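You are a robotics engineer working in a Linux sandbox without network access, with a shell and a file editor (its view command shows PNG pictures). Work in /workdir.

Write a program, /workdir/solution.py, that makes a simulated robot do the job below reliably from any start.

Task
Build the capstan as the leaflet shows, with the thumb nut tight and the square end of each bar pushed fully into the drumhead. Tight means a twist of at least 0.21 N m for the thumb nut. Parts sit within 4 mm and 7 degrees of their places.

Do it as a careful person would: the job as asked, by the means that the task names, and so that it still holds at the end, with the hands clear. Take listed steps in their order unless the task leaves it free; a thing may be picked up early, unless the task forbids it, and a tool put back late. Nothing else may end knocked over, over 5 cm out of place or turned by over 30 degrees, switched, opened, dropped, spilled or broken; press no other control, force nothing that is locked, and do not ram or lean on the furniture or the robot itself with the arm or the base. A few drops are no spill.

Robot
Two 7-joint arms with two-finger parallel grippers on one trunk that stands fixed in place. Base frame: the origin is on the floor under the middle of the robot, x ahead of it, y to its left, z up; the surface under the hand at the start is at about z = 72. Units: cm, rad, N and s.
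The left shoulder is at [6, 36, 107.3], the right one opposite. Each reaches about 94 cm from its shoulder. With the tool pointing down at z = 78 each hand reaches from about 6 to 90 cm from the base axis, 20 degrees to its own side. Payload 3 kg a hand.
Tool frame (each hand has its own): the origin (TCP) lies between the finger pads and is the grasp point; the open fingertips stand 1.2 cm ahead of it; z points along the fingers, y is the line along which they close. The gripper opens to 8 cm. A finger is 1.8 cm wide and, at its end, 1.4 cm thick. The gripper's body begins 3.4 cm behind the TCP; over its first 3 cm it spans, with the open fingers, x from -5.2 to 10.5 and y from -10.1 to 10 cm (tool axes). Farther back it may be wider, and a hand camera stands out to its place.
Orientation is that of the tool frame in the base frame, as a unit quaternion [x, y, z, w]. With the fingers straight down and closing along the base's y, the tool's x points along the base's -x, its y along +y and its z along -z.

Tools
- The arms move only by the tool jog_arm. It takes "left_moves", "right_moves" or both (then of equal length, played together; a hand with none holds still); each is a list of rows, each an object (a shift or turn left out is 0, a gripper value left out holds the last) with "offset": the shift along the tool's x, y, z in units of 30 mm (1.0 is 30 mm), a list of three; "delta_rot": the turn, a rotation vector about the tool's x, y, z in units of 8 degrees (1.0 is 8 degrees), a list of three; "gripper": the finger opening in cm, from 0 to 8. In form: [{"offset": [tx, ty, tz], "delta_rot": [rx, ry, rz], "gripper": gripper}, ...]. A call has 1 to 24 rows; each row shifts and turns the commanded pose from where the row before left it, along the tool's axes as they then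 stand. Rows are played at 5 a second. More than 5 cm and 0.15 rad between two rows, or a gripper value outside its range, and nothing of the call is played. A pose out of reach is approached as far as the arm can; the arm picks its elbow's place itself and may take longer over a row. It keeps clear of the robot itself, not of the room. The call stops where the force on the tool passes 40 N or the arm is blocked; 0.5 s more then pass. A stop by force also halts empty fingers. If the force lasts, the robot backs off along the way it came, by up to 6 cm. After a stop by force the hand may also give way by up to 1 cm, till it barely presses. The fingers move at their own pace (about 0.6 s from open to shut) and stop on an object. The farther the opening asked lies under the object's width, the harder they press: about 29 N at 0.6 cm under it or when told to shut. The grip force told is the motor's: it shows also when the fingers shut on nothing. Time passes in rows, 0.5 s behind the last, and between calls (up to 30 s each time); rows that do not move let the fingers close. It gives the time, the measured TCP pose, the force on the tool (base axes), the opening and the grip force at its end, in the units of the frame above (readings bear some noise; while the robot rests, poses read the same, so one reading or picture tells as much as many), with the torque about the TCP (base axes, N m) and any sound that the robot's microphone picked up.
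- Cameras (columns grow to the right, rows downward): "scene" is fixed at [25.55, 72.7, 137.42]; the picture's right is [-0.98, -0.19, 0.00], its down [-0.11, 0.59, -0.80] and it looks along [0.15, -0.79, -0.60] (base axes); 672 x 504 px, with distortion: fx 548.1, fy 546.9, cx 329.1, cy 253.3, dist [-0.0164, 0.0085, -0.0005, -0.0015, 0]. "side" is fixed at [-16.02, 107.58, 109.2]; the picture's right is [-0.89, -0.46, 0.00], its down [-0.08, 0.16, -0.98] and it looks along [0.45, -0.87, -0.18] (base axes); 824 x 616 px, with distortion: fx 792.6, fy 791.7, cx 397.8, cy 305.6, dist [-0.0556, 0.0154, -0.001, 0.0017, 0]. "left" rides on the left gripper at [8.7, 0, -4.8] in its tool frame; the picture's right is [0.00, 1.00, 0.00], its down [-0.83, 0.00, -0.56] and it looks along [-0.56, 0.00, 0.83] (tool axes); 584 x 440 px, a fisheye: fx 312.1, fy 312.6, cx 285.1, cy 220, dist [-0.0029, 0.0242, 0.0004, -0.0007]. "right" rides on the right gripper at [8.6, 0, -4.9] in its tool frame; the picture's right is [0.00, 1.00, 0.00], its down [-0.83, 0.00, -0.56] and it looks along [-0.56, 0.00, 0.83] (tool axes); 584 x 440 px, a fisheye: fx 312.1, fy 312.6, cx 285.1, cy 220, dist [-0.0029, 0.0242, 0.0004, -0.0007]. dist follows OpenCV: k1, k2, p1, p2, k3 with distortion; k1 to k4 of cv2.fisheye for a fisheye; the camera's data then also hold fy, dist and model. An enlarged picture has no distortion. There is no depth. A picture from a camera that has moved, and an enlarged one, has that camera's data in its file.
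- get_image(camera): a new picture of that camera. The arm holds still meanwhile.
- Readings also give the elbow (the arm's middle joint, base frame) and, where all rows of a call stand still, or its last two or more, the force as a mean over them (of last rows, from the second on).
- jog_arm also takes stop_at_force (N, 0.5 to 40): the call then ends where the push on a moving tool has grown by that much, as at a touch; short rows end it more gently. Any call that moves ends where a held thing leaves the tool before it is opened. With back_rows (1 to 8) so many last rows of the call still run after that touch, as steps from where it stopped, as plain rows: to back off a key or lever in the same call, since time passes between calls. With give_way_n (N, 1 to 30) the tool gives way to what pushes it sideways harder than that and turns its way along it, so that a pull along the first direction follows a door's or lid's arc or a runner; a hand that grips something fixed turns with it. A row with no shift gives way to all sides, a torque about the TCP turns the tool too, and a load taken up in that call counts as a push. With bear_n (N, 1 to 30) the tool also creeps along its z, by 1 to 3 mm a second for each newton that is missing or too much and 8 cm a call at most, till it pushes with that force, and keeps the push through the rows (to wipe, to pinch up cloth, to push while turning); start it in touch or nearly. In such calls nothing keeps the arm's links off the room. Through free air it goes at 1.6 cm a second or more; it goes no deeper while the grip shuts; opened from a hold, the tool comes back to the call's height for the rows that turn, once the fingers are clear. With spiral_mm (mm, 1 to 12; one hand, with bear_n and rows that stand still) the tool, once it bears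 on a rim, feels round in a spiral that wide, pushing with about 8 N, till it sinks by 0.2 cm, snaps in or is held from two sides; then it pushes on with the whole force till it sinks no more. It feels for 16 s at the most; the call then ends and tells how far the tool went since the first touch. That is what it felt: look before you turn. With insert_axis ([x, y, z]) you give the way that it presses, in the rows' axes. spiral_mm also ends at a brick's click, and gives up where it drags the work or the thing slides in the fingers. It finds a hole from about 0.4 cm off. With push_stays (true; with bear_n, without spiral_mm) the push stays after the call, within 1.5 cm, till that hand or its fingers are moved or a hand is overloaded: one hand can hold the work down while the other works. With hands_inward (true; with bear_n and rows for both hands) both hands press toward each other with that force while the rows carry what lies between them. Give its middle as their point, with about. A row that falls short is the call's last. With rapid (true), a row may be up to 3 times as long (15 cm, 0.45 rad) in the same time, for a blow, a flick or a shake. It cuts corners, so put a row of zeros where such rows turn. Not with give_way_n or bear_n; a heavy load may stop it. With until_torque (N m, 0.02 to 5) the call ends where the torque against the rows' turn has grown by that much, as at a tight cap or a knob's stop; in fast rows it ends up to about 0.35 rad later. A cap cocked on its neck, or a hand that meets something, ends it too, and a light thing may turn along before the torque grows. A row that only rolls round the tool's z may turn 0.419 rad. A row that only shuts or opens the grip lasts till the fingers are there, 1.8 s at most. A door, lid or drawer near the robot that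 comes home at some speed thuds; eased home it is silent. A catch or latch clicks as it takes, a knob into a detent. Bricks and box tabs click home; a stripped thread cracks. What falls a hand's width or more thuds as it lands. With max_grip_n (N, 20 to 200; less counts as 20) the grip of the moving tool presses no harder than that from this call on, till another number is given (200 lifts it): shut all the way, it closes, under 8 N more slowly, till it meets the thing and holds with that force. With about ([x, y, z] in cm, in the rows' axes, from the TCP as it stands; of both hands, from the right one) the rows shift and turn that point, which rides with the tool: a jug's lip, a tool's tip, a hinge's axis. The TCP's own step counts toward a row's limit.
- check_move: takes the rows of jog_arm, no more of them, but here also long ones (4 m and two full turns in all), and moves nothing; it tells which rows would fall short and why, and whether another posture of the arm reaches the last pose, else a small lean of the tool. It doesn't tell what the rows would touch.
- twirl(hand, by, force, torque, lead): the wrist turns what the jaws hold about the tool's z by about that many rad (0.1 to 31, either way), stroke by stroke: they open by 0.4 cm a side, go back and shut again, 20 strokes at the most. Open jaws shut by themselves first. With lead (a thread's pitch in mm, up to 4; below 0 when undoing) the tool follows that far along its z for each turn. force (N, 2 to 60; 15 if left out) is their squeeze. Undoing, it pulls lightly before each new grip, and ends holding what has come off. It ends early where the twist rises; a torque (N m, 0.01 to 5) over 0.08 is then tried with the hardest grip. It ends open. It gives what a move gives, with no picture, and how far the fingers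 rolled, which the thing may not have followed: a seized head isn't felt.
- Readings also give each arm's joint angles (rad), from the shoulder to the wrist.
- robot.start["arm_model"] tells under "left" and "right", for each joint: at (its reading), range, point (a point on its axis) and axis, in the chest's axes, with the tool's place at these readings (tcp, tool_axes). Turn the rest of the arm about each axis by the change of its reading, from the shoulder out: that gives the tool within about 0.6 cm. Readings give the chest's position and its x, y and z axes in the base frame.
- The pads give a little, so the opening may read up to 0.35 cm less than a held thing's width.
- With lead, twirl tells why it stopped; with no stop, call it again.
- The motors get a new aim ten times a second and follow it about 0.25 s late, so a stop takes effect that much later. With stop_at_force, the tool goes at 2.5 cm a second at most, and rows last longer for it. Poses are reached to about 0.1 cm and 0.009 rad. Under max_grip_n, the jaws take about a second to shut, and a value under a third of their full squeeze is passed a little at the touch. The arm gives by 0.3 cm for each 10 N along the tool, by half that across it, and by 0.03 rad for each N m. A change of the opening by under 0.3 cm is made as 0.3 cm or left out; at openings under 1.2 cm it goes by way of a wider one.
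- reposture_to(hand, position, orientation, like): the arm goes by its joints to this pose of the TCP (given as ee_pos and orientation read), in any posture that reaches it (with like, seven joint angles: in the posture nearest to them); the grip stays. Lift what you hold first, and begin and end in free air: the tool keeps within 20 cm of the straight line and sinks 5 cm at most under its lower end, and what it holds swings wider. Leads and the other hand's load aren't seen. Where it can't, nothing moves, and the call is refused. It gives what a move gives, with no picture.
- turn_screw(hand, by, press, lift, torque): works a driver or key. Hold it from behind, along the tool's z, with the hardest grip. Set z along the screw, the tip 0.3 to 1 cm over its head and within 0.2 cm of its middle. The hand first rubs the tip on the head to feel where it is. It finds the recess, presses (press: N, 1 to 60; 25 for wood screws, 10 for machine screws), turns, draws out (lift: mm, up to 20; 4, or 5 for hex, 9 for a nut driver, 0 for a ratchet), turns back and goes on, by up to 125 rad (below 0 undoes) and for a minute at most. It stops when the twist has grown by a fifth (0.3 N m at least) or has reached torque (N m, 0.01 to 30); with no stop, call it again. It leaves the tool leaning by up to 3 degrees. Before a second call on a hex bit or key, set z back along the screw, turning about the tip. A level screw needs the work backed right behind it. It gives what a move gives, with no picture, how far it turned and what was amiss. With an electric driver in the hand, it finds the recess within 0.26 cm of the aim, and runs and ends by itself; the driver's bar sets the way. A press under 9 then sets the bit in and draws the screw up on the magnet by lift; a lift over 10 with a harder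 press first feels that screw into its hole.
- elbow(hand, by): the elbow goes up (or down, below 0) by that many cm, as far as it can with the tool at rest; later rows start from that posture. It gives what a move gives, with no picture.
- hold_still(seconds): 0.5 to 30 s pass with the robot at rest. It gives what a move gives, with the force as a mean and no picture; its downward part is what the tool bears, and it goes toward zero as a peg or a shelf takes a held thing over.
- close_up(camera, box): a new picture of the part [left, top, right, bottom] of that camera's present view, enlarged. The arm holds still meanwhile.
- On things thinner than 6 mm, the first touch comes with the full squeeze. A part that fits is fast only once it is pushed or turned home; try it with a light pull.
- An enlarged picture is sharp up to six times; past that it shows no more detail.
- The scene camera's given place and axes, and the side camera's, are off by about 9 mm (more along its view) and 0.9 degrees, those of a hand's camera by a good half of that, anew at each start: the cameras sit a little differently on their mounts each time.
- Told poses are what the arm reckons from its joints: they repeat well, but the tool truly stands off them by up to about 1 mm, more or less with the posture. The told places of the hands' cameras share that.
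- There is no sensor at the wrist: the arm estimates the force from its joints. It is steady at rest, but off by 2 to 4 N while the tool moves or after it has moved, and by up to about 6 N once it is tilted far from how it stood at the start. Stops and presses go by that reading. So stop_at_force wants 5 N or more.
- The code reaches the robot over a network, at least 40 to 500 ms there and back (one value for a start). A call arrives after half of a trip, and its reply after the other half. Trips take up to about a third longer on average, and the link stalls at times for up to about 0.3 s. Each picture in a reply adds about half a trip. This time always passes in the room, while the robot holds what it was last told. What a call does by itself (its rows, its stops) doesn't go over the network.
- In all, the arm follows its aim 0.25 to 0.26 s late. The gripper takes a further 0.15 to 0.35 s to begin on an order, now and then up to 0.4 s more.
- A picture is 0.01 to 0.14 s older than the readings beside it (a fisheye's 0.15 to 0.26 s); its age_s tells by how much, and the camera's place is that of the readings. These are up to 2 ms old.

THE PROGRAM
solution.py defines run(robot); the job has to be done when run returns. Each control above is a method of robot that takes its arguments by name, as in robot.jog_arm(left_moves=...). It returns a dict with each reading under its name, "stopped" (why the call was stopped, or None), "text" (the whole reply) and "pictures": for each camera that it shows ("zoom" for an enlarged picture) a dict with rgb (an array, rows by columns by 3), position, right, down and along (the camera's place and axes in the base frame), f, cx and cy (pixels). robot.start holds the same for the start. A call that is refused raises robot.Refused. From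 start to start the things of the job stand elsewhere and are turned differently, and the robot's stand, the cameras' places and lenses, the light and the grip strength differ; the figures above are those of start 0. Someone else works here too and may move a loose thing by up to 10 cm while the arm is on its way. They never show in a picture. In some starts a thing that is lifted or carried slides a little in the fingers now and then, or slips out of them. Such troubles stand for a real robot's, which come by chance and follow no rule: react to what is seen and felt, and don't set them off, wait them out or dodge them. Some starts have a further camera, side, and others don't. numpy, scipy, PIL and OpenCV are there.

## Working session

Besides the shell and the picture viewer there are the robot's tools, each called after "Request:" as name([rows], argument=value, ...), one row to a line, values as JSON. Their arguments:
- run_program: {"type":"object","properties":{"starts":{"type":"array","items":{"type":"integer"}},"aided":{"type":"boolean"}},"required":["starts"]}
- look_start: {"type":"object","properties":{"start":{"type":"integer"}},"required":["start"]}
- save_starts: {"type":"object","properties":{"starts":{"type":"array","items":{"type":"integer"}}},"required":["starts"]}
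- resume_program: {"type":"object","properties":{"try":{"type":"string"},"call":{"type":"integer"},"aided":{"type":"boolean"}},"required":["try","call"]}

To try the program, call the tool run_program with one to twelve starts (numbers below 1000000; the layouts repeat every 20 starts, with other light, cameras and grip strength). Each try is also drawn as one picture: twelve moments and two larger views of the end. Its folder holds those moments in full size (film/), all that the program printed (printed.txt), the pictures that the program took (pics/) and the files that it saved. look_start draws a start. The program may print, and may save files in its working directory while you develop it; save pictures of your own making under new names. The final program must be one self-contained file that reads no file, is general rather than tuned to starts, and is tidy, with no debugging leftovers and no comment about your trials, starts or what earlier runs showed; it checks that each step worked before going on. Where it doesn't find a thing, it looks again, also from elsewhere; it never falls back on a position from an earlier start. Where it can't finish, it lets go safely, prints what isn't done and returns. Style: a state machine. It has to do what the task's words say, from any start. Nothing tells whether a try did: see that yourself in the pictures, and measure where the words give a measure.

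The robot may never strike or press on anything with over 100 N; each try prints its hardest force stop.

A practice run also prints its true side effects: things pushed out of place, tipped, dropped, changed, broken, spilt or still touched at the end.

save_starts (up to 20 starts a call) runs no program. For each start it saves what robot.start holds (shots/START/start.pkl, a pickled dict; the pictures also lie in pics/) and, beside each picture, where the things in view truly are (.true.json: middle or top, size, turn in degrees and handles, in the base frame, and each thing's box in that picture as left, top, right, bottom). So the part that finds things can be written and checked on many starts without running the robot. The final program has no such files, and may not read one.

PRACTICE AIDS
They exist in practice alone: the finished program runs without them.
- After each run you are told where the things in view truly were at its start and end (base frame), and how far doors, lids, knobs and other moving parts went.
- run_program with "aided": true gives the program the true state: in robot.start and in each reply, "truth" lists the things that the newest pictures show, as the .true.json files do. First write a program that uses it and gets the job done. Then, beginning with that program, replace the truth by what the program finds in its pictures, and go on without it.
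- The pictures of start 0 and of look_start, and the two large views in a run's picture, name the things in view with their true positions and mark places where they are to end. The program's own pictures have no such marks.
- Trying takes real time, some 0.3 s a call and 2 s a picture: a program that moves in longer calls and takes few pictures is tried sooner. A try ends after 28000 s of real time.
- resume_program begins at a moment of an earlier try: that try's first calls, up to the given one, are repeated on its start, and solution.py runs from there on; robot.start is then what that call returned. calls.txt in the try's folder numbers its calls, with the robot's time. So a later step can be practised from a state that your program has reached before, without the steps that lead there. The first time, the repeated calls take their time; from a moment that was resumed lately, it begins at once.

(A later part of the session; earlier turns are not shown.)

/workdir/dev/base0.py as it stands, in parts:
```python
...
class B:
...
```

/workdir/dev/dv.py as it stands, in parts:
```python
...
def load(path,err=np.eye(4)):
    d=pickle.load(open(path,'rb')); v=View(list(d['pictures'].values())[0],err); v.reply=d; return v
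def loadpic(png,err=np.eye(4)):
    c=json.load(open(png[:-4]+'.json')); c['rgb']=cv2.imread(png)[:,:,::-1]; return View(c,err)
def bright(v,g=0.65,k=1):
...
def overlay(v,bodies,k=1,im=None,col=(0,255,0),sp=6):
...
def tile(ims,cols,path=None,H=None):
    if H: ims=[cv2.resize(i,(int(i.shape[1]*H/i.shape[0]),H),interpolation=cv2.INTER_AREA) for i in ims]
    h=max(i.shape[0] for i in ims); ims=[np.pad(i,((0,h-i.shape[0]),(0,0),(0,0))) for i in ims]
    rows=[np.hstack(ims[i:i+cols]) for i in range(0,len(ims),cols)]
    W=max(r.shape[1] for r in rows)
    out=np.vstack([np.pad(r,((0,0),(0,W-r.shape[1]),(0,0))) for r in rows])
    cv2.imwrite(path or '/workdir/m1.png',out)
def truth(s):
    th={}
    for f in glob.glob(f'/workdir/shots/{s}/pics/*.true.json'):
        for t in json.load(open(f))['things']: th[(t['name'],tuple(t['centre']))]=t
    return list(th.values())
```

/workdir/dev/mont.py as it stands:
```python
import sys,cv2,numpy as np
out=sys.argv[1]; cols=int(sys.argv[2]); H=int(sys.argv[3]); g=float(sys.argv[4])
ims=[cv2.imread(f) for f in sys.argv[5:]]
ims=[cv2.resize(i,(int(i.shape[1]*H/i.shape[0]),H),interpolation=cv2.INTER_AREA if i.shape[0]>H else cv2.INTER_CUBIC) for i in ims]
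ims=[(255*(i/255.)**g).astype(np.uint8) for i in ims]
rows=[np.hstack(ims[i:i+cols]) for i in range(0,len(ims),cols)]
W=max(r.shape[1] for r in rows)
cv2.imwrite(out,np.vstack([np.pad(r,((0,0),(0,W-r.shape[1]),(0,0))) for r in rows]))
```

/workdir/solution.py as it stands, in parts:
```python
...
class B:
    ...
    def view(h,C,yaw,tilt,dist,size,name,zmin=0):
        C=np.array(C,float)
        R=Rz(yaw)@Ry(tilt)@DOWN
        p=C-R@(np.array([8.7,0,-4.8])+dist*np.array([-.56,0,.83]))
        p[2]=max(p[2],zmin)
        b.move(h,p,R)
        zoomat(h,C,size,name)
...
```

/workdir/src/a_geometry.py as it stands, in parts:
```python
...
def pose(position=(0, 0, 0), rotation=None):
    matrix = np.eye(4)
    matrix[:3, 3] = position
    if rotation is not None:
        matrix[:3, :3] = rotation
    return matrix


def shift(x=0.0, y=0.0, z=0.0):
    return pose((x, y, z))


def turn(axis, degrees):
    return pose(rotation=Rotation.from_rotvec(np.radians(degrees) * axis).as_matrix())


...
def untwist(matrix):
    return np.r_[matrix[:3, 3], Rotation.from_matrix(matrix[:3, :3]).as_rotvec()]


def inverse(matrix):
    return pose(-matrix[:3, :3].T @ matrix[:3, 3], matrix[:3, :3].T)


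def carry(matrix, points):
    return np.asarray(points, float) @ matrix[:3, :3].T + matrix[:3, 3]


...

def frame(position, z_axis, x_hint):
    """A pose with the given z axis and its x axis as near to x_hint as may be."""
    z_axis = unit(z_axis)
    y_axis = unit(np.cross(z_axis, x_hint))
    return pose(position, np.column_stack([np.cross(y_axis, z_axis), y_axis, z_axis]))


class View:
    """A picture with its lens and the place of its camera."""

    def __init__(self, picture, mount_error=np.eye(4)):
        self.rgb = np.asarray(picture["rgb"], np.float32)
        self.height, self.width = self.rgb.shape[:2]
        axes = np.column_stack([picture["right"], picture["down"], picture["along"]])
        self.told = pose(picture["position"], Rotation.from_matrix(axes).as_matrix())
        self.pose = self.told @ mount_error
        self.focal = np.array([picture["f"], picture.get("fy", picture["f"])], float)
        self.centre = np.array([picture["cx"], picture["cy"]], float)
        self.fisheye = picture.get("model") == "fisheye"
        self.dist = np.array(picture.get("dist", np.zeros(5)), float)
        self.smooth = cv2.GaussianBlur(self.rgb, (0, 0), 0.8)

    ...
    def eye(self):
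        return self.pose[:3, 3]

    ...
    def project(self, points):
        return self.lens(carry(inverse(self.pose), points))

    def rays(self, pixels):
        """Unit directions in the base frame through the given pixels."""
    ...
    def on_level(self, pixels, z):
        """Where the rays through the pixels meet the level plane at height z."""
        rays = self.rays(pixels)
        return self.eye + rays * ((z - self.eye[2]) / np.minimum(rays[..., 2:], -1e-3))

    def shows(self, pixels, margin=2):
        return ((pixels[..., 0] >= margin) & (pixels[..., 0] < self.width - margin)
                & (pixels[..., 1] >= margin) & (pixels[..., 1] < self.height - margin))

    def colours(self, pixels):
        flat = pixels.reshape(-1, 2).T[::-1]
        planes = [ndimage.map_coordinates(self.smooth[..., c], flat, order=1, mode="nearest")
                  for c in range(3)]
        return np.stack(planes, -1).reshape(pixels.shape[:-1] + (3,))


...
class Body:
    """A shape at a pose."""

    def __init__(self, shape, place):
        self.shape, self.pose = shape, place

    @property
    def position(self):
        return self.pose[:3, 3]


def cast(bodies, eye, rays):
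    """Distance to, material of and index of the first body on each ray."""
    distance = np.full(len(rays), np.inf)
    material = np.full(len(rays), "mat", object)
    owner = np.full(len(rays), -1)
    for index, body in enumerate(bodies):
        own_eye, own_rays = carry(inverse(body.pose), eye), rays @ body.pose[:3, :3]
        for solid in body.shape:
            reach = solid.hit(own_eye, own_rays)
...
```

View /workdir/m1.png

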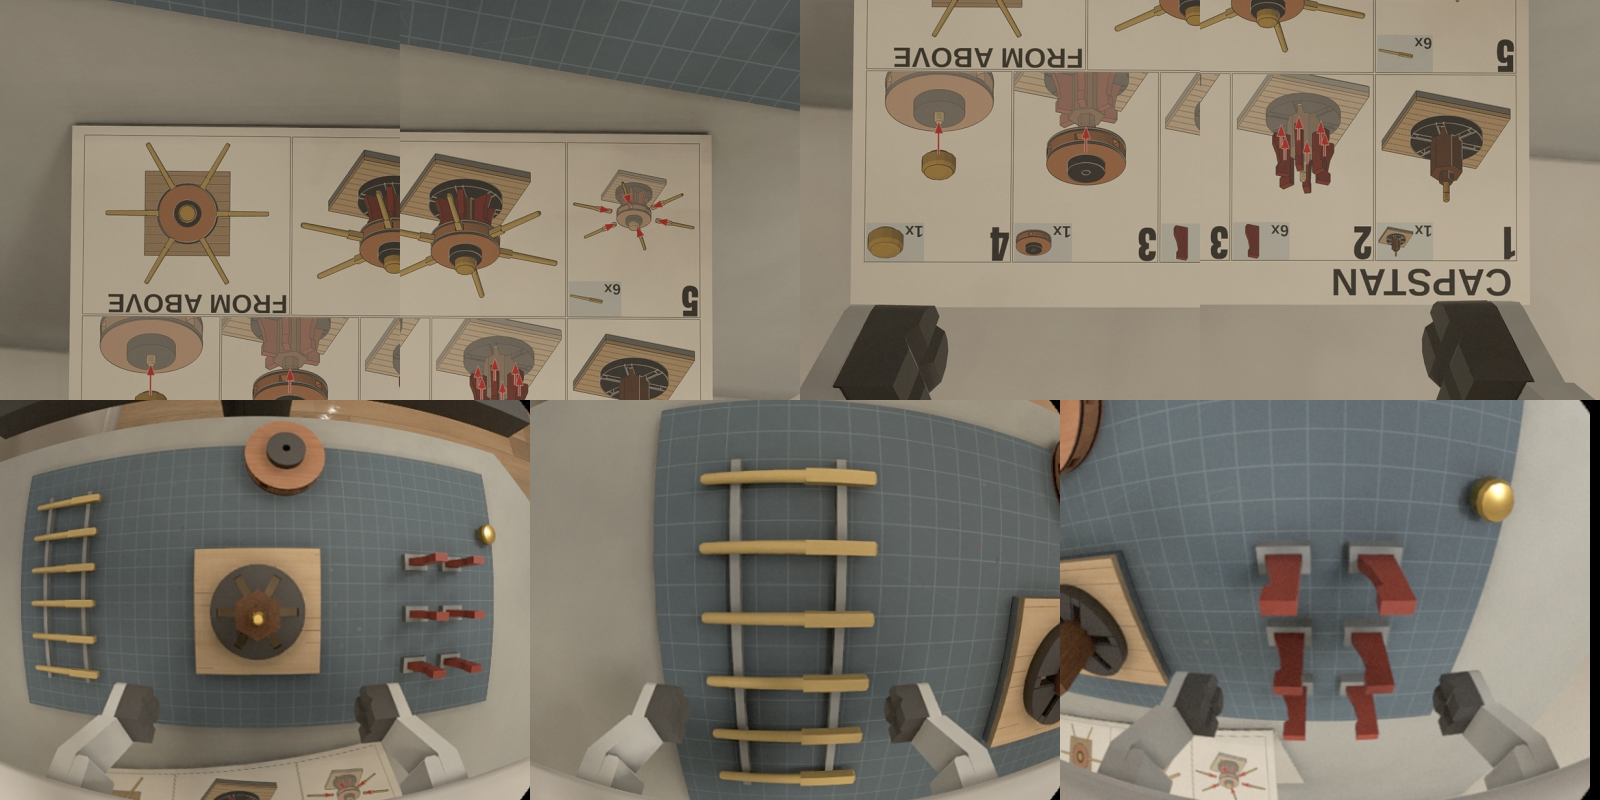

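```bash
cd /workdir; cat dev/t6.py dev/t9.py dev/t10.py; python3 dev/mont.py m1.png 8 170 0.65 shots/*/pics/000_left.png shots/*/pics/000_right.png
```

```text
from shapefit import *
from t5 import whelp
r='../runs/007_start0/'
DL=pickle.load(open('D0left.pkl','rb'))
B0=shift(49,0,72.9)@turn(Z,-90)
vs=[load(r+f'cal{i}.pkl') for i in range(7)]
b=Body(BARREL,B0); out={}
def arrange(x):
    D=twist(x[:6]); out['D']=D; b.pose=B0@twist(x[6:])
    for v in vs: v.pose=v.told@D
s=adjust([(v,b) for v in vs],[],arrange,[.6,.6,.6,.01,.01,.01,.5,.5,.5,.003,.003,.02],1.2)
DR=out['D']; pickle.dump(DR,open('D0right.pkl','wb')); print(s,untwist(DR),b.position)
ims=[]
# whelp
vs=[load(r+f'held{i}.pkl',DR) for i in range(3)]
T=shift(43.7,13.8,90.5)@turn(Z,180)
fing=Body([box((-1,1),(-2,2),(-3,1.3),'hand')],shift(43,13.8,96)@turn(Y,180))
Ts=[]
for v in vs:
    w=Body(whelp(),T); print(fit([v],w,[fing],[.5,.5,.5,2,2,2],0.6),w.position); Ts.append(w.pose)
hold=[box((-.45,2.65),(-.85,.85),(0,1.0),'holder')]
for i in range(5):
    v=load(r+f'whelp{i}.pkl',DL); w=Body(whelp(),shift(43.46,25.3,72.94)@turn(Z,-90)); print(fit([v],w,[Body(hold,w.pose)],[.1,.1,.1,.3,.3,.3],0.3),w.position)
    if i<3: vs.append(v); Ts.append(w.pose)
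par=dict(top=1.6,z1=4.7,z2=4.3,w2=1.3,z3=2.8,w3=1.6,z4=1.3,foot=2.2,ch=0.1,th=0.8,H=5.8)
par,Ts=shapefit(vs,Ts,whelp,par,['top','z1','z2','w2','z3','w3','z4','foot','ch','th'],[.05,.05,.05,.3,.3,.3],others=lambda i:[fing] if i<3 else [Body(hold,Ts[i])],reach=0.15,iters=5)
ims+=[overlay(vs[i],[Body(whelp(**par),Ts[i])]) for i in (0,3)]
# drum
def drum(R=4.4,H=2.2,rh=2.1,a=0.12,b=0.42,c=1.78,d=2.08,e=0.02):
    return [lathe([(R-e,0),(R-e,H)],'drum',64),lathe([(R,a),(R,b)],'iron',64),lathe([(R,c),(R,d)],'iron',64),lathe([(rh,H),(rh,3.3)],'iron',48)]
vs=[load(r+f'drum{i}.pkl',DR) for i in range(5)]
d=Body(drum(),shift(31.8,3.1,72.9)); print(fit(vs,d,[],[.5,.5,.5,1,1,0],0.6),d.position)
par=dict(R=4.4,H=2.2,rh=2.1,a=0.12,b=0.42,c=1.78,d=2.08,e=0.02)
par,Ts=shapefit(vs,[d.pose]*5,drum,par,['R','H','rh','a','b','c','d'],[.03,.03,.03,.1,.1,0],reach=0.15,iters=5)
ims+=[overlay(vs[i],[Body(drum(**par),Ts[i])],sp=12) for i in (3,)]
# nut
def nut(R=1.4,a=0.3,b=1.45,rt=1.1,rc=0.9):
    return [lathe([(R,a),(R,b),(rt,1.8)],'brass',14),lathe([(rc,0),(rc,a)],'brass',14)]
vs=[load(r+f'nut{i}.pkl',DL) for i in range(4)]
d=Body(nut(),shift(39.1,31.3,72.9)@turn(Z,-21)); print(fit(vs,d,[],[.5,.5,.5,0,0,10],0.6),d.position,heading(d.pose[:3,0]))
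par=dict(R=1.4,a=0.3,b=1.45,rt=1.1,rc=0.9)
par,Ts=shapefit(vs,[d.pose]*4,nut,par,['R','a','b','rt'],[.03,.03,.03,.1,.1,1],reach=0.15,iters=5)
ims+=[overlay(vs[i],[Body(nut(**par),Ts[i])],sp=12) for i in (0,2)]
# bar
def bar(sq=4.2,w=0.4,ch=0.15,wt=0.3,r0=0.39,r1=0.33,L=10.4,e=0.2):
    return [Solid([(x,a*s,b*s) for x,s in ((0,wt),(ch,w),(sq,w)) for a in (-1,1) for b in (-1,1)],'ash'),
            lathe([(r0,sq),(r1,L-e),(r1-0.15,L)],'ash',20,place=turn(Y,90))]
vs=[load(r+f'bar{i}.pkl',DR) for i in range(5)]
d=Body(bar(),shift(35.5,-18.8,74.1)@turn(Z,-90)); print(fit(vs,d,[],[.5,.5,.5,1,1,1],0.6),d.position,heading(d.pose[:3,0]))
par=dict(sq=4.2,w=0.4,ch=0.15,wt=0.3,r0=0.39,r1=0.33,L=10.4,e=0.2)
par,Ts=shapefit(vs,[d.pose]*5,bar,par,['sq','w','ch','wt','r0','r1','L','e'],[.03,.03,.03,.1,.1,.1],reach=0.15,iters=5)
ims+=[overlay(vs[i],[Body(bar(**par),Ts[i])],sp=12) for i in (0,)]
tile(ims,3,H=520)
from shapefit import *
import re
exec(open('t7.py').read().split("r='../runs/005")[0].split("DL=")[1].split('\n',1)[1])
Rm=Rotation.from_matrix(np.column_stack([[0.001,1,-0.001],[-.827,0,-.562],[-.562,0.002,.827]])).as_matrix()
M0=pose([8.7,0,-4.85],Rm)
lines=[l for l in open('../runs/004_start0/printed.txt') if l.startswith('move left')][-12:]
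vs=[];tools=[]
for i,l in enumerate(lines):
    a=[np.array(x.split(),float) for x in re.findall(r'\[([^\]]*)\]',l)[:2]]
    v=load(f'../runs/004_start0/cal{i}z.pkl'); vs.append(v); tools.append(pose(a[0]+a[1],v.told[:3,:3]@Rm.T))
B0=shift(49,0,72.9)@turn(Z,-90); b=Body(BARREL,B0); out={}
def arrange(x):
    out['M']=M0@twist(x[:6]); b.pose=B0@twist(x[6:])
    for v,t in zip(vs,tools): v.pose=t@out['M']
s=adjust([(v,b) for v in vs],[],arrange,[.6,.6,.6,.01,.01,.01,.5,.5,.5,.003,.003,.02],1.2)
M=out['M']; print(s,M[:3,3],b.position)
r='../runs/005_start0/'
fv=[load(r+'pre.pkl'),load(r+'at.pkl'),load(r+'held.pkl'),load('../runs/004_start0/cal1.pkl'),load('../runs/004_start0/cal5.pkl')]
ws=[2.99,2.99,0.77,7.94,7.94]
for v in fv: v.pose=M
par=dict(xf=0.88,xb=-0.88,top=-0.5,tip=1.2,c=0.3,yo=0.93,yf=1.40,ft=-0.6)
for k in (0,2,3):
    p2,T=shapefit([fv[k]],[np.eye(4)],lambda **p:fingers(ws[k],**p),par,['xf','xb','top','tip','yo','yf'],[.001,.1,.001,.01,.01,.2],reach=0.15,iters=5)
    print(untwist(T[0]))
    if k==0: pb=p2;Tb=T[0]
ims=[overlay(v,[Body(fingers(w,**pb),Tb)],sp=5) for v,w in zip(fv,ws)]
tile([ims[0],ims[2],cv2.resize(ims[3][240:,30:230],None,fx=2.92,fy=2.92)],3)
from shapefit import *
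r='../runs/007_start0/'
DR=pickle.load(open('D0right.pkl','rb'))
vs=[load(r+f'drum{i}.pkl',DR) for i in (0,2,3,4)]+[load('../runs/005_start0/drum_heldf.pkl',DR),load('../runs/003_start0/drum_side.pkl')]
Ts=[shift(31.7,3.2,72.8)]*4+[shift(31.65,3.1,86.4),shift(31.5,3.1,72)]
ims=[]
for v,T in zip(vs,Ts):
    d=Body(DRUMHEAD,T); print(fit([v],d,[],[.5,.5,.5,1,1,0],0.6),d.position)
    a0=heading(v.eye-d.position)
    a,z=np.meshgrid(np.radians(a0+np.arange(-70,70,0.125)),np.arange(2.3,-0.1,-0.015))
    P=carry(d.pose,np.stack([4.4*np.cos(a),4.4*np.sin(a),z],-1))
    im=(255*(v.colours(v.project(P))[:,:,::-1]/130).clip(0,1)**0.7).astype(np.uint8).copy()
    for k in range(6):
        for e in (-6.8,6.8):
            x=int((wrap(87+60*k+e-a0)+70)*8); cv2.line(im,(x,0),(x,35),(0,255,0),1)
    ims.append(im)
tile(ims,1)
```

View /workdir/m1.png

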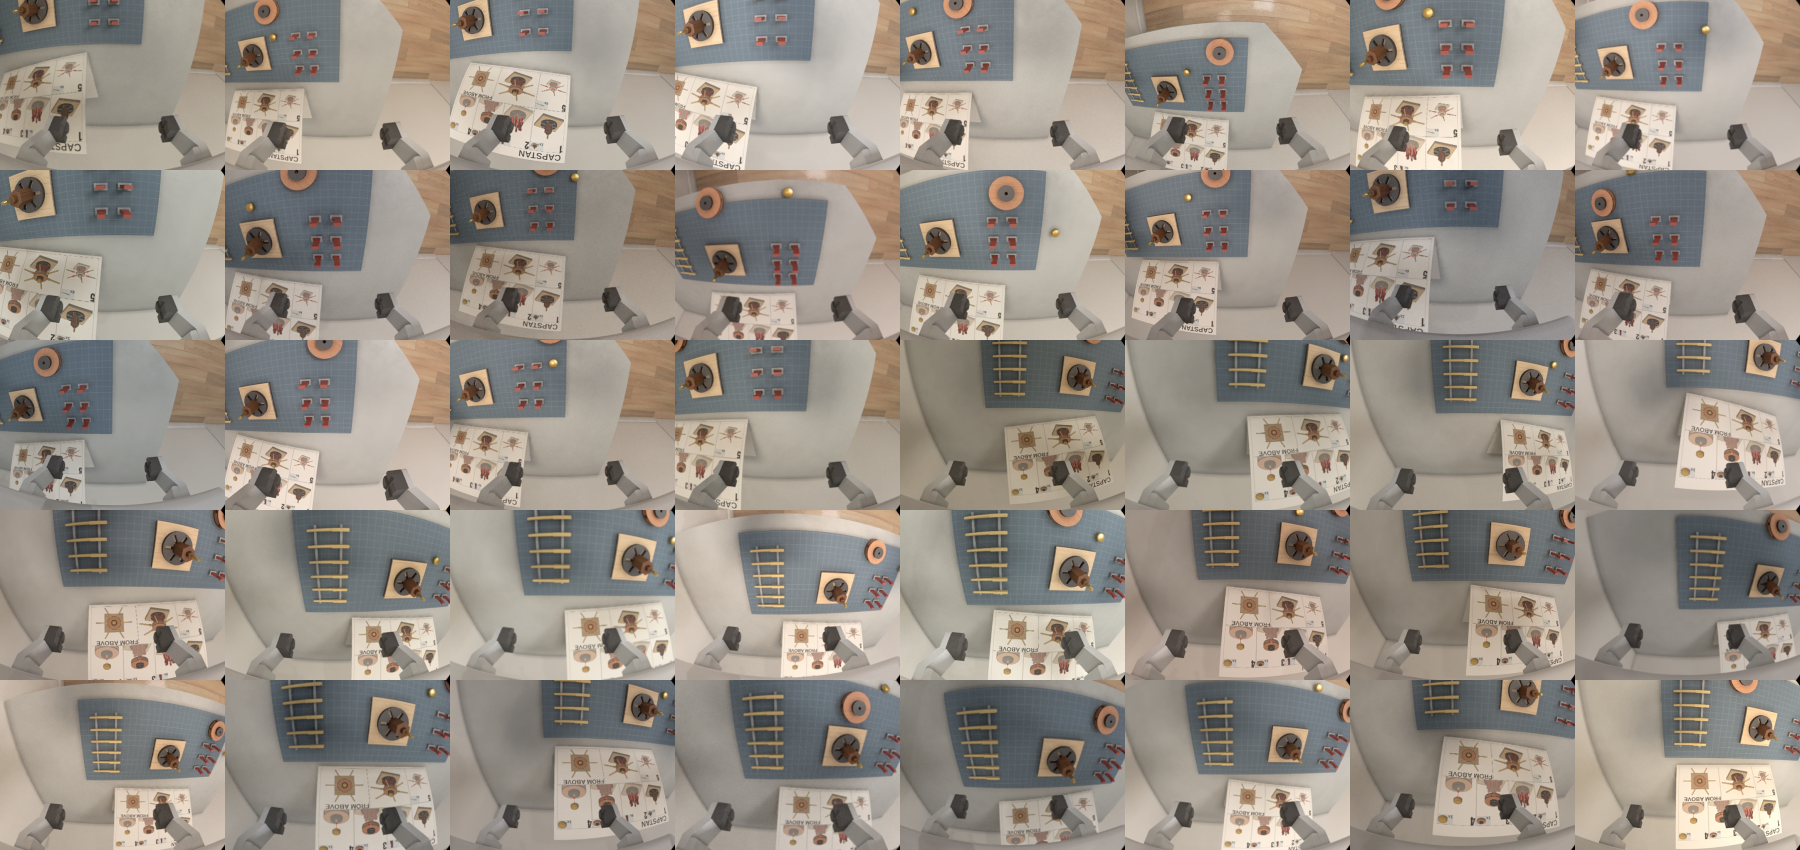

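```bash
cd /workdir/dev; cat >> dv.py <<'E'
def true_bodies(things):
    out=[]
    for t in things:
        c=np.array(t['centre']); R=turn(Z,t['yaw']); n=t['name']
        if n=='capstan barrel': out.append(('barrel',Body(BARREL,pose(c)@R@shift(z=-5.85))))
        if n=='capstan whelp': out.append(('whelp',Body(WHELP,pose(c)@R@shift(-1.08,0,-2.9))))
        if n=='capstan bar': out.append(('bar',Body(BAR,pose(c)@R@shift(-5.2))))
        if n=='drumhead': out.append(('drum',Body(DRUMHEAD,pose(c)@R@shift(z=-1.62))))
        if n=='thumb nut': out.append(('nut',Body(NUT,pose(c)@R@shift(z=-.9))))
    return out
E
cat > t11.py <<'E'
from dv import *
import matplotlib; matplotlib.use('Agg')
import matplotlib.pyplot as plt
fig,ax=plt.subplots(1,2,figsize=(16,8))
cols=dict(deck='c',drum='orange',red='r',ash='g',brass='y',oak='brown',iron='k',mat='b',table='gray')
for s in range(20):
    d=pickle.load(open(f'../shots/{s}/start.pkl','rb'))
    bs=true_bodies(truth(s)); B=[b for n,b in bs if n=='barrel'][0].position
    for cam in ('left','right'):
        v=View(d['pictures'][cam])
        for n,b in bs:
            if v.shows(v.project(b.position),10): fit([v],b,[],[.8,.8,.01,0,0,0],1.0)
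        g=np.stack(np.meshgrid(np.arange(v.width),np.arange(330)),-1).reshape(-1,2)
        _,m,_=cast([b for n,b in bs],v.eye,v.rays(g)); P=v.on_level(g,72.9)-B
        onmat=(abs(P[:,0]+3)<15)&(abs(P[:,1])<31)
        m[(m=='mat')&~onmat]='x'; m[(m=='x')&(abs(P[:,0]+3)<14)&(abs(abs(P[:,1])-37)<2)]='table'
        m=m.reshape(330,-1); L=np.log(v.smooth[:330]+2)
        ref=np.median(L[m=='mat'],0)
        for k,c in cols.items():
            mk=ndimage.binary_erosion(m==k,iterations=2)
            if mk.sum()<10: continue
            x=(L[mk]-ref); x=x[np.random.choice(len(x),12)]
            ax[0].plot(x[:,0]-x[:,1],x[:,2]-x[:,1],'.',c=c,ms=3); ax[1].plot(x[:,0]-x[:,2],x[:,1],'.',c=c,ms=3)
        if cam=='left': print(s,np.exp(ref).round(),end='; ')
for a in ax:a.grid()
plt.tight_layout();plt.savefig('../m1.png',dpi=80)
E
python3 t11.py
```

```text
Traceback (most recent call last):
  File "/workdir/dev/t11.py", line 2, in <module>
    import matplotlib; matplotlib.use('Agg')
    ^^^^^^^^^^^^^^^^^
ModuleNotFoundError: No module named 'matplotlib'
```

View /workdir/m1.png

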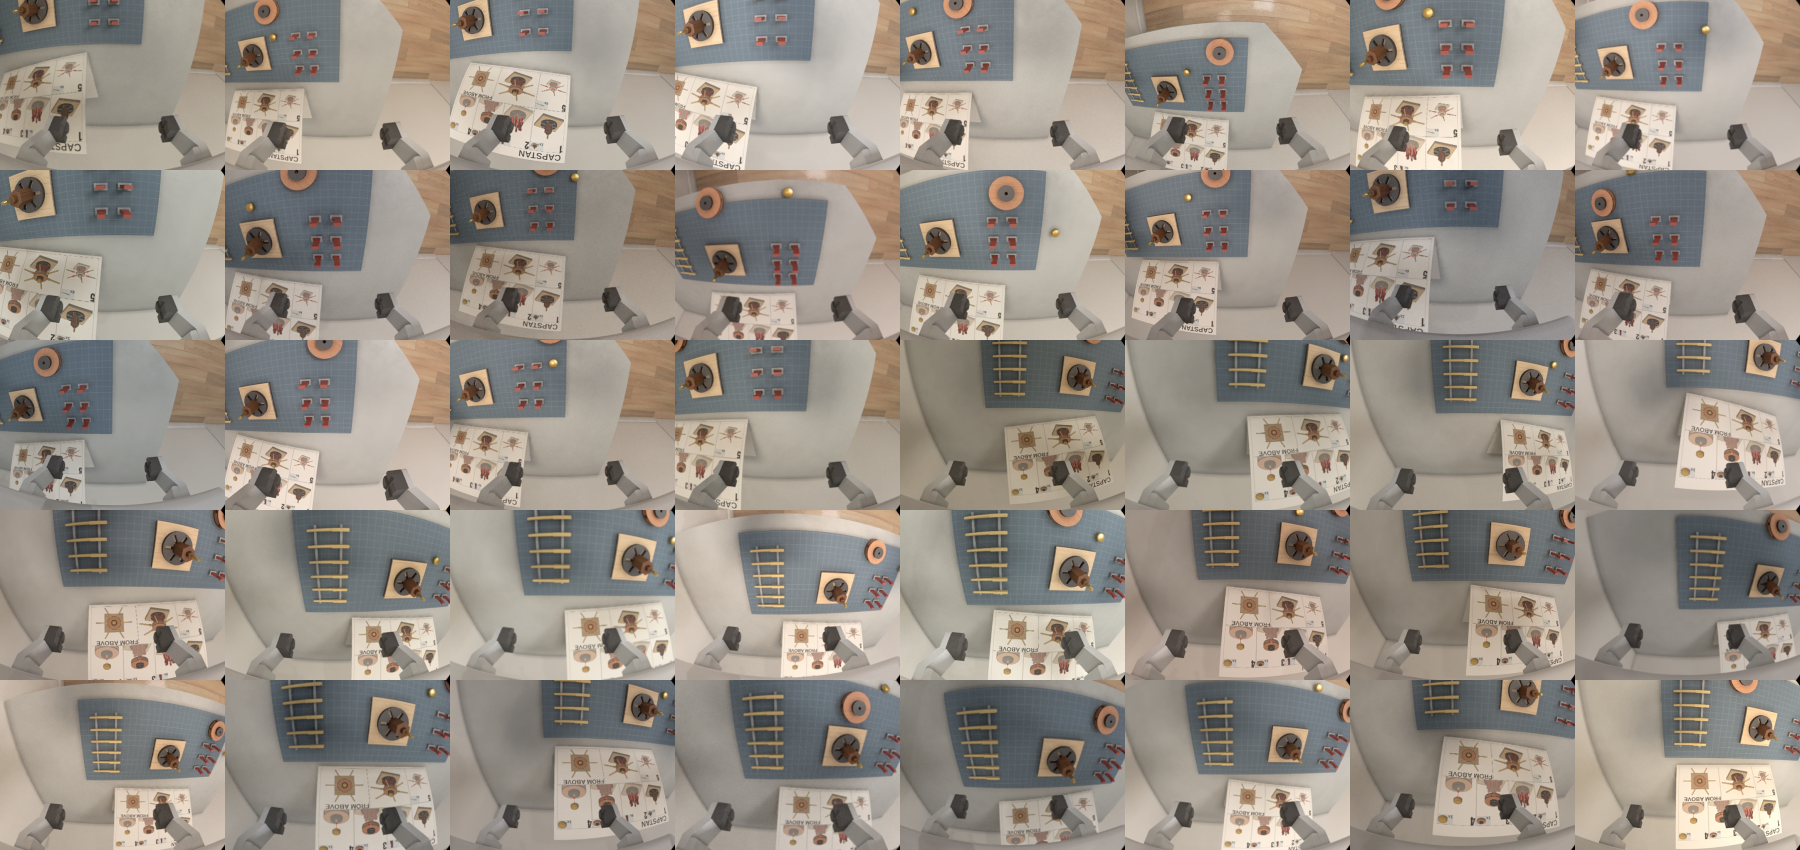

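```bash
cd /workdir/dev; cat > t11.py <<'E'
from dv import *
from collections import defaultdict
st=defaultdict(list)
for s in range(20):
    d=pickle.load(open(f'../shots/{s}/start.pkl','rb'))
    bs=true_bodies(truth(s)); B=[b for n,b in bs if n=='barrel'][0].position
    for cam in ('left','right'):
        v=View(d['pictures'][cam])
        for n,b in bs:
            if v.shows(v.project(b.position),10): fit([v],b,[],[.8,.8,.01,0,0,0],1.0)
        g=np.stack(np.meshgrid(np.arange(v.width),np.arange(330)),-1).reshape(-1,2)
        _,m,_=cast([b for n,b in bs],v.eye,v.rays(g)); P=v.on_level(g,72.9)-B
        onmat=(abs(P[:,0]+3)<15)&(abs(P[:,1])<31)
        m[(m=='mat')&~onmat]='x'; m[(m=='x')&(abs(P[:,0]+3)<14)&(abs(abs(P[:,1])-37)<2)]='table'
        m=m.reshape(330,-1); L=np.log(v.smooth[:330]+2)
        ref=np.median(L[m=='mat'],0)
        for k in 'deck drum red ash brass oak iron mat table'.split():
            mk=ndimage.binary_erosion(m==k,iterations=2)
            if mk.sum()<10: continue
            x=(L[mk]-ref); x=np.c_[x[:,0]-x[:,1],x[:,2]-x[:,1],x[:,1]]
            st[k].append(np.percentile(x,[10,50,90],axis=0))
        if cam=='left': print(s,np.exp(ref).round(),end='; ')
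print()
for k,a in st.items():
    a=np.array(a); print(k.ljust(6),len(a),'med',np.median(a[:,1],0),'min',a[:,1].min(0),'max',a[:,1].max(0),'p10',np.median(a[:,0],0),'p90',np.median(a[:,2],0))
E
python3 t11.py
```

```text
0 [54. 61. 64.]; 1 [67. 73. 75.]; 2 [77. 85. 88.]; 3 [69. 73. 78.]; 4 [47. 55. 63.]; 5 [59. 65. 71.]; 6 [52. 63. 71.]; 7 [74. 81. 88.]; 8 [75. 82. 85.]; 9 [66. 73. 74.]; 10 [75. 84. 89.]; 11 [ 92. 101. 107.]; 12 [81. 89. 94.]; 13 [70. 78. 82.]; 14 [76. 83. 87.]; 15 [ 87.  95. 101.]; 16 [58. 69. 74.]; 17 [56. 63. 70.]; 18 [47. 51. 54.]; 19 [64. 69. 75.]; 
deck   40 med [ 0.354 -0.408  0.651] min [ 0.301 -0.444  0.387] max [ 0.401 -0.378  0.804] p10 [ 0.336 -0.433  0.503] p90 [ 0.377 -0.378  0.743]
red    40 med [ 0.964 -0.211 -0.647] min [ 0.007 -0.341 -1.112] max [ 1.173  0.029 -0.011] p10 [ 0.244 -0.289 -1.079] p90 [ 1.134 -0.086 -0.035]
brass  40 med [ 0.388 -0.782  0.136] min [-0.02  -1.051 -0.228] max [0.492 0.029 0.623] p10 [ 0.184 -1.001 -0.405] p90 [ 0.474 -0.383  0.742]
oak    40 med [ 0.694 -0.598 -0.996] min [ 0.572 -0.71  -1.23 ] max [ 0.768 -0.399 -0.624] p10 [ 0.599 -0.735 -1.372] p90 [ 0.784 -0.438 -0.389]
iron   40 med [ 0.231 -0.148 -0.47 ] min [ 0.195 -0.256 -0.817] max [ 0.305 -0.113 -0.197] p10 [ 0.195 -0.338 -1.178] p90 [ 0.375 -0.113 -0.176]
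mat    40 med [-0.007  0.006  0.004] min [-0.023 -0.009 -0.003] max [-0.     0.02   0.009] p10 [-0.024 -0.021 -0.263] p90 [0.02  0.026 0.14 ]
table  40 med [ 0.154 -0.144  0.531] min [ 0.122 -0.159  0.167] max [ 0.173 -0.107  0.752] p10 [ 0.147 -0.152  0.476] p90 [ 0.16  -0.135  0.598]
drum   31 med [ 0.578 -0.446  0.32 ] min [ 0.526 -0.509 -0.915] max [ 0.632 -0.31   0.557] p10 [ 0.545 -0.484 -0.096] p90 [ 0.62  -0.386  0.383]
ash    31 med [ 0.346 -0.632  0.455] min [ 0.062 -0.701 -0.602] max [ 0.385 -0.07   0.631] p10 [ 0.319 -0.668  0.196] p90 [ 0.36  -0.562  0.574]
```

```bash
cd /workdir; python3 - <<'E'
p='src/a_geometry.py'; s=open(p).read()
s=s.replace('''    def __init__(self, picture, mount_error=np.eye(4)):
        self.rgb = np.asarray(picture["rgb"], np.float32)
        self.height, self.width = self.rgb.shape[:2]
        axes = np.column_stack([picture["right"], picture["down"], picture["along"]])
        self.told = pose(picture["position"], Rotation.from_matrix(axes).as_matrix())
        self.pose = self.told @ mount_error
''','''    def __init__(self, picture):
        self.rgb = np.asarray(picture["rgb"], np.float32)
        self.height, self.width = self.rgb.shape[:2]
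        axes = np.column_stack([picture["right"], picture["down"], picture["along"]])
        self.pose = pose(picture["position"], Rotation.from_matrix(axes).as_matrix())
''')
s=s.replace('''    def __init__(self, shape, place):
        self.shape, self.pose = shape, place

    @property
    def position(self):
        return self.pose[:3, 3]
''','''    def __init__(self, shape, place):
        self.shape, self.pose = shape, place

    @property
    def position(self):
        return self.pose[:3, 3]

    @property
    def points(self):
        return carry(self.pose, np.concatenate([solid.points for solid in self.shape]))

    @property
    def middle(self):
        points = np.concatenate([solid.points for solid in self.shape])
        return carry(self.pose, (points.min(0) + points.max(0)) / 2)
''')
open(p,'w').write(s)
p='dev/dv.py'; s=open(p).read()
s=s.replace("v=View(list(d['pictures'].values())[0],err);","v=View(list(d['pictures'].values())[0]); v.pose=v.pose@err;").replace("return View(c,err)","v=View(c); v.pose=v.pose@err; return v")
open(p,'w').write(s)
E
cat > src/d_search.py <<'E'


# ----------------------------------------------------------------------------
# Finding loose things by colour and outline
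# ----------------------------------------------------------------------------

MAT_LEVEL = 72.9
CELL = 0.15

# Logarithms of red and blue over green, less those of the mat.
HUES = {"mat": (0.0, 0.0), "table": (0.17, -0.14), "deck": (0.36, -0.41), "drum": (0.6, -0.47),
        "red": (1.0, -0.25), "ash": (0.35, -0.62), "brass": (0.43, -0.95)}


def hue(colours):
    logs = np.log(np.asarray(colours, float) + 2.0)
    return logs[..., ::2] - logs[..., 1:2]


def mat_hue(view):
    """The mat is the bluest wide patch before the robot."""
    spots = np.stack(np.meshgrid(np.arange(35.0, 75.0), np.arange(-30.0, 30.0), MAT_LEVEL), -1).reshape(-1, 3)
    pixels = view.project(spots)
    hues = hue(view.colours(pixels[view.shows(pixels)]))
    blueness = hues[:, 1] - hues[:, 0]
    return np.median(hues[blueness > np.percentile(blueness, 60)], axis=0)


class Kind:
    """A sort of thing: its shape, the hues that it shows and the ways in which it can rest."""

    def __init__(self, name, shape, hues, rests):
        self.name, self.shape, self.hues = name, shape, hues
        self.rests = []
        for tip, yaws in rests:
            body = Body(shape, tip)
            settled = shift(*-body.middle[:2], -body.points[:, 2].min()) @ tip
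            self.rests += [turn(Z, yaw) @ settled for yaw in yaws]
        self.radius = np.linalg.norm(body.points - body.middle, axis=1).max()


UPRIGHT = np.eye(4)
ALL_ROUND = range(0, 360, 15)
BARRELS = Kind("barrel", BARREL, ["deck"], [(UPRIGHT, range(0, 90, 6))])
WHELPS = Kind("whelp", WHELP, ["red"], [(tip, ALL_ROUND) for tip in (
    UPRIGHT, turn(X, 90), turn(X, -90), turn(Y, -90), turn(Y, 84), turn(X, 180))])
DRUMHEADS = Kind("drumhead", DRUMHEAD, ["drum"], [(UPRIGHT, [0]), (turn(X, 180), [0]), (turn(Y, 90), ALL_ROUND)])
NUTS = Kind("thumb nut", NUT, ["brass", "ash"], [
    (UPRIGHT, [0]), (turn(X, 180), [0]), (turn(Y, 35), range(0, 360, 45)), (turn(Y, 90), range(0, 360, 30))])
BARS = Kind("bar", BAR, ["ash", "brass", "deck"], [(UPRIGHT, range(0, 360, 5))])


class Plan:
    """A view laid flat on the mat, between two corners: the hue that is seen against each cell."""

    def __init__(self, view, low, high):
        self.eye, self.low = view.eye, np.asarray(low, float)
        xs, ys = (np.arange(a, b, CELL) for a, b in zip(low, high))
        pixels = view.project(np.stack(np.meshgrid(xs, ys, MAT_LEVEL), -1)[:, :, 0])
        hues = hue(view.colours(pixels)) - view.white
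        self.seen = view.shows(pixels)
        self.hues = np.argmin([np.sum((hues - value) ** 2, -1) for value in HUES.values()], axis=0)

    def mask(self, names):
        return self.seen & np.isin(self.hues, [list(HUES).index(name) for name in names])

    def cells(self, points):
        drop = np.maximum(self.eye[2] - points[..., 2:], 0.5)
        flat = self.eye[:2] + (points[..., :2] - self.eye[:2]) * (self.eye[2] - MAT_LEVEL) / drop
        return (flat - self.low) / CELL

    def point(self, cell, z):
        flat = self.low + CELL * np.asarray(cell)
        return np.r_[self.eye[:2] + (flat - self.eye[:2]) * (self.eye[2] - z) / (self.eye[2] - MAT_LEVEL), z]

    def draw(self, body, hues=None, corner=(0, 0), size=None):
        """The cells in which the body shows one of the hues, or shows at all."""
        canvas = np.zeros(self.seen.shape if size is None else size, np.uint8)
        for solid in sorted(body.shape, key=lambda solid: body.pose[2, :3] @ solid.middle):
            outline = cv2.convexHull(np.int32(8 * (self.cells(carry(body.pose, solid.points)) - corner)))
            cv2.fillConvexPoly(canvas, outline, int(hues is None or solid.material in hues), shift=3)
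        return canvas


def grown(mask, cells):
    return cv2.dilate(np.uint8(mask), cv2.getStructuringElement(cv2.MORPH_ELLIPSE, (2 * cells + 1,) * 2))


def match_rests(plan, kind, evidence, blob):
    """(score, share covered, body) for each way of resting, laid over the blob; the best first."""
    rows, columns = np.nonzero(blob)
    centre = (columns.mean(), rows.mean())
    matches = []
    for rest in kind.rests:
        body = Body(kind.shape, shift(z=MAT_LEVEL) @ rest)
        level = body.middle[2]
        body.pose = shift(*plan.point(centre, level)[:2]) @ body.pose
        cells = plan.cells(body.points)
        corner = np.floor(cells.min(0)).astype(int) - 3
        width, height = np.ceil(cells.max(0)).astype(int) + 4 - corner
        inside = plan.draw(body, kind.hues, corner, (height, width))
        left, top = columns.min() - width // 2, rows.min() - height // 2
        size = (int(np.ptp(columns) + width + 1), int(np.ptp(rows) + height + 1))
        window = cv2.warpAffine(evidence, np.float32([[1, 0, -left], [0, 1, -top]]), size, flags=cv2.INTER_NEAREST)
        scores = (cv2.matchTemplate(window, np.float32(inside), cv2.TM_CCORR)
                  - cv2.matchTemplate(np.maximum(window, 0), np.float32(grown(inside, 2) - inside), cv2.TM_CCORR) / 2)
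        _, score, _, place = cv2.minMaxLoc(scores)
        moved = np.add(centre, place) + (left, top) - corner
        body.pose = pose(plan.point(moved, level) - plan.point(centre, level)) @ body.pose
        matches.append((score, score / max(inside.sum(), 1), body))
    return sorted(matches, key=lambda match: -match[0])


def spot(plan, kind, known=()):
    """The things of a kind on the plan; each is a list of the poses that it may have, the best first."""
    unsure = ~plan.seen
    for body in known:
        unsure |= grown(plan.draw(body), 3) > 0
    mask = cv2.morphologyEx(np.uint8(plan.mask(kind.hues) & ~unsure), cv2.MORPH_OPEN, np.ones((2, 2))) > 0
    evidence = np.float32(np.where(unsure, 0, 2.0 * mask - 1))
    smallest = max(0.6, 0.12 * kind.radius**2) / CELL**2
    things = []
    for _ in range(20):
        labels, count = ndimage.label(grown(mask, 1))
        areas = ndimage.sum(mask, labels, np.arange(1, count + 1))
        if count == 0 or areas.max() < smallest:
            break
        blob = mask & (labels == 1 + np.argmax(areas))
        matches = match_rests(plan, kind, evidence, blob)
        score, covered, best = matches[0]
        explained = grown(plan.draw(best), 2) > 0
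        if covered < 0.3 or not (explained & blob).any():
            mask &= ~blob
            continue
        mask &= ~explained
        evidence[explained] = 0
        guesses = []
        for other, _, body in matches:
            if other > 0.7 * score and all(turn_between(body.pose, g.pose) > 25 for g in guesses):
                guesses.append(body)
        things.append(guesses[:6])
    return things
E
python3 - <<'E'
p='/workdir/src/a_geometry.py'; s=open(p).read()
s=s.replace('''def frame(position''','''def turn_between(a, b):
    return np.degrees(np.linalg.norm(untwist(inverse(a) @ b)[3:]))


def frame(position''')
open(p,'w').write(s)
E
cat > dev/t12.py <<'E'
from dv import *
import time
ims=[]
for s in range(20):
    d=pickle.load(open(f'../shots/{s}/start.pkl','rb'))
    bs=true_bodies(truth(s)); B=[b for n,b in bs if n=='barrel'][0]
    for cam in ('left','right'):
        v=View(d['pictures'][cam]); v.white=mat_hue(v); t0=time.time()
        plan=Plan(v,(24,-50),(B.position[0]+15,50)); out=[]; found=[]
        for kind,n in ((BARRELS,'barrel'),(DRUMHEADS,'drum'),(WHELPS,'whelp'),(BARS,'bar'),(NUTS,'nut')):
            th=spot(plan,kind,[] if n=='barrel' else [B])
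            T=[b for m,b in bs if m==n]; vis=[b for b in T if v.shows(v.project(b.points)).all()]
            good=[g for g in th if min(np.linalg.norm((g[0].middle-b.middle)[:2]) for b in T)<1.5]
            miss=[b for b in vis if not any(np.linalg.norm((g[0].middle-b.middle)[:2])<1.5 for g in th)]
            out.append(f'{n} {len(good)}+{len(th)-len(good)}f-{len(miss)}m'); found+=[g[0] for g in th]
        print(s,cam,v.white,*out,round(time.time()-t0,1))
        if s in (4,5,9): ims.append(overlay(v,found,sp=3))
tile(ims,3)
E
cd dev; python3 t12.py
```

```text
0 left [-0.125  0.028] barrel 0+1f-0m drum 0+0f-0m whelp 2+0f-1m bar 0+0f-0m nut 0+0f-0m 0.4
0 right [-0.087 -0.027] barrel 1+0f-0m drum 0+0f-0m whelp 1+1f-2m bar 5+0f-0m nut 0+0f-0m 1.3
1 left [-0.095  0.031] barrel 1+0f-0m drum 1+0f-0m whelp 6+0f-0m bar 0+0f-0m nut 1+0f-0m 1.1
1 right [-0.132  0.048] barrel 1+0f-0m drum 0+0f-0m whelp 0+0f-0m bar 3+0f-0m nut 1+0f-0m 0.5
2 left [-0.105  0.038] barrel 1+0f-0m drum 1+0f-0m whelp 6+0f-0m bar 1+4f-0m nut 1+0f-0m 1.6
2 right [-0.068  0.031] barrel 1+1f-0m drum 1+0f-0m whelp 2+4f-4m bar 6+13f-0m nut 0+0f-0m 2.9
3 left [-0.073  0.057] barrel 1+0f-0m drum 1+0f-0m whelp 6+0f-0m bar 3+0f-0m nut 1+0f-0m 1.5
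3 right [-0.137  0.09 ] barrel 1+0f-0m drum 0+0f-0m whelp 1+2f-2m bar 5+0f-0m nut 1+0f-0m 1.4
4 left [-0.155  0.13 ] barrel 1+0f-0m drum 0+0f-0m whelp 3+0f-1m bar 0+0f-0m nut 0+0f-0m 0.6
4 right [-0.112  0.079] barrel 0+1f-1m drum 0+0f-0m whelp 0+0f-0m bar 3+0f-0m nut 0+1f-1m 0.9
5 left [-0.094  0.083] barrel 1+0f-0m drum 1+0f-0m whelp 6+0f-0m bar 1+0f-0m nut 1+0f-0m 1.5
5 right [-0.126  0.095] barrel 1+0f-0m drum 1+0f-0m whelp 0+5f-4m bar 6+0f-0m nut 1+0f-0m 1.8
6 left [-0.19   0.127] barrel 1+0f-0m drum 1+0f-0m whelp 6+0f-0m bar 0+0f-0m nut 0+0f-0m 1.1
6 right [-0.144  0.09 ] barrel 1+0f-0m drum 1+0f-0m whelp 1+5f-4m bar 6+2f-0m nut 0+0f-0m 2.0
7 left [-0.098  0.079] barrel 1+0f-0m drum 1+0f-0m whelp 6+0f-0m bar 1+2f-0m nut 0+1f-0m 1.4
7 right [-0.109  0.067] barrel 1+0f-0m drum 1+0f-0m whelp 2+4f-4m bar 6+2f-0m nut 1+0f-0m 2.1
8 left [-0.092  0.045] barrel 1+0f-0m drum 0+0f-0m whelp 5+0f-1m bar 0+0f-0m nut 1+0f-0m 0.9
8 right [-0.084  0.039] barrel 1+0f-0m drum 0+0f-0m whelp 0+2f-1m bar 3+0f-0m nut 0+0f-0m 0.8
9 left [-0.103  0.027] barrel 1+0f-0m drum 0+0f-0m whelp 3+0f-3m bar 0+9f-0m nut 0+0f-0m 1.5
9 right [-0.067  0.001] barrel 0+1f-1m drum 1+0f-0m whelp 0+3f-1m bar 5+0f-0m nut 0+0f-0m 1.4
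10 left [-0.119  0.065] barrel 1+0f-0m drum 0+0f-0m whelp 2+0f-2m bar 0+1f-0m nut 0+0f-0m 0.7
10 right [-0.104  0.042] barrel 1+0f-0m drum 0+1f-0m whelp 0+3f-1m bar 5+0f-0m nut 1+0f-0m 1.5
11 left [-0.112  0.076] barrel 1+0f-0m drum 0+0f-0m whelp 2+0f-2m bar 0+3f-0m nut 0+1f-0m 0.9
11 right [-0.09   0.066] barrel 1+0f-0m drum 0+0f-0m whelp 0+0f-0m bar 3+0f-0m nut 0+0f-0m 0.6
12 left [-0.096  0.053] barrel 1+0f-0m drum 1+0f-0m whelp 5+0f-1m bar 0+0f-0m nut 1+0f-0m 1.0
12 right [-0.083  0.052] barrel 1+0f-0m drum 0+0f-0m whelp 0+1f-1m bar 4+0f-0m nut 0+0f-0m 1.3
13 left [-0.108  0.044] barrel 1+3f-0m drum 1+0f-0m whelp 4+2f-2m bar 0+20f-2m nut 1+0f-0m 3.1
13 right [-0.114  0.042] barrel 1+0f-0m drum 0+0f-0m whelp 1+2f-0m bar 6+0f-0m nut 1+0f-0m 1.6
14 left [-0.103  0.054] barrel 1+0f-0m drum 0+0f-0m whelp 6+0f-0m bar 0+0f-0m nut 1+0f-0m 1.1
14 right [-0.128  0.063] barrel 1+0f-0m drum 1+0f-0m whelp 0+1f-0m bar 5+0f-0m nut 0+0f-0m 1.2
15 left [-0.091  0.073] barrel 1+1f-0m drum 1+0f-0m whelp 5+0f-1m bar 3+8f-0m nut 1+0f-0m 2.0
15 right [-0.08   0.054] barrel 1+1f-0m drum 1+0f-0m whelp 3+3f-3m bar 6+9f-0m nut 0+0f-0m 2.9
16 left [-0.164  0.071] barrel 1+0f-0m drum 0+0f-0m whelp 4+0f-0m bar 0+0f-0m nut 0+0f-0m 0.6
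16 right [-0.147  0.06 ] barrel 1+0f-0m drum 1+0f-0m whelp 1+2f-1m bar 6+0f-0m nut 1+0f-0m 1.8
17 left [-0.121  0.098] barrel 1+0f-0m drum 1+0f-0m whelp 6+0f-0m bar 1+0f-0m nut 1+0f-0m 1.3
17 right [-0.034  0.036] barrel 1+0f-0m drum 0+0f-0m whelp 1+3f-3m bar 4+0f-0m nut 1+0f-0m 1.4
18 left [-0.101  0.052] barrel 1+0f-0m drum 0+0f-0m whelp 5+0f-1m bar 1+0f-0m nut 1+0f-0m 1.2
18 right [-0.07   0.025] barrel 1+0f-0m drum 0+1f-0m whelp 2+2f-4m bar 5+0f-0m nut 0+0f-0m 1.6
19 left [-0.084  0.086] barrel 1+1f-0m drum 1+0f-0m whelp 4+2f-2m bar 0+20f-2m nut 1+0f-0m 2.7
19 right [-0.129  0.094] barrel 1+0f-0m drum 1+0f-0m whelp 0+2f-1m bar 6+2f-0m nut 0+0f-0m 1.5
```

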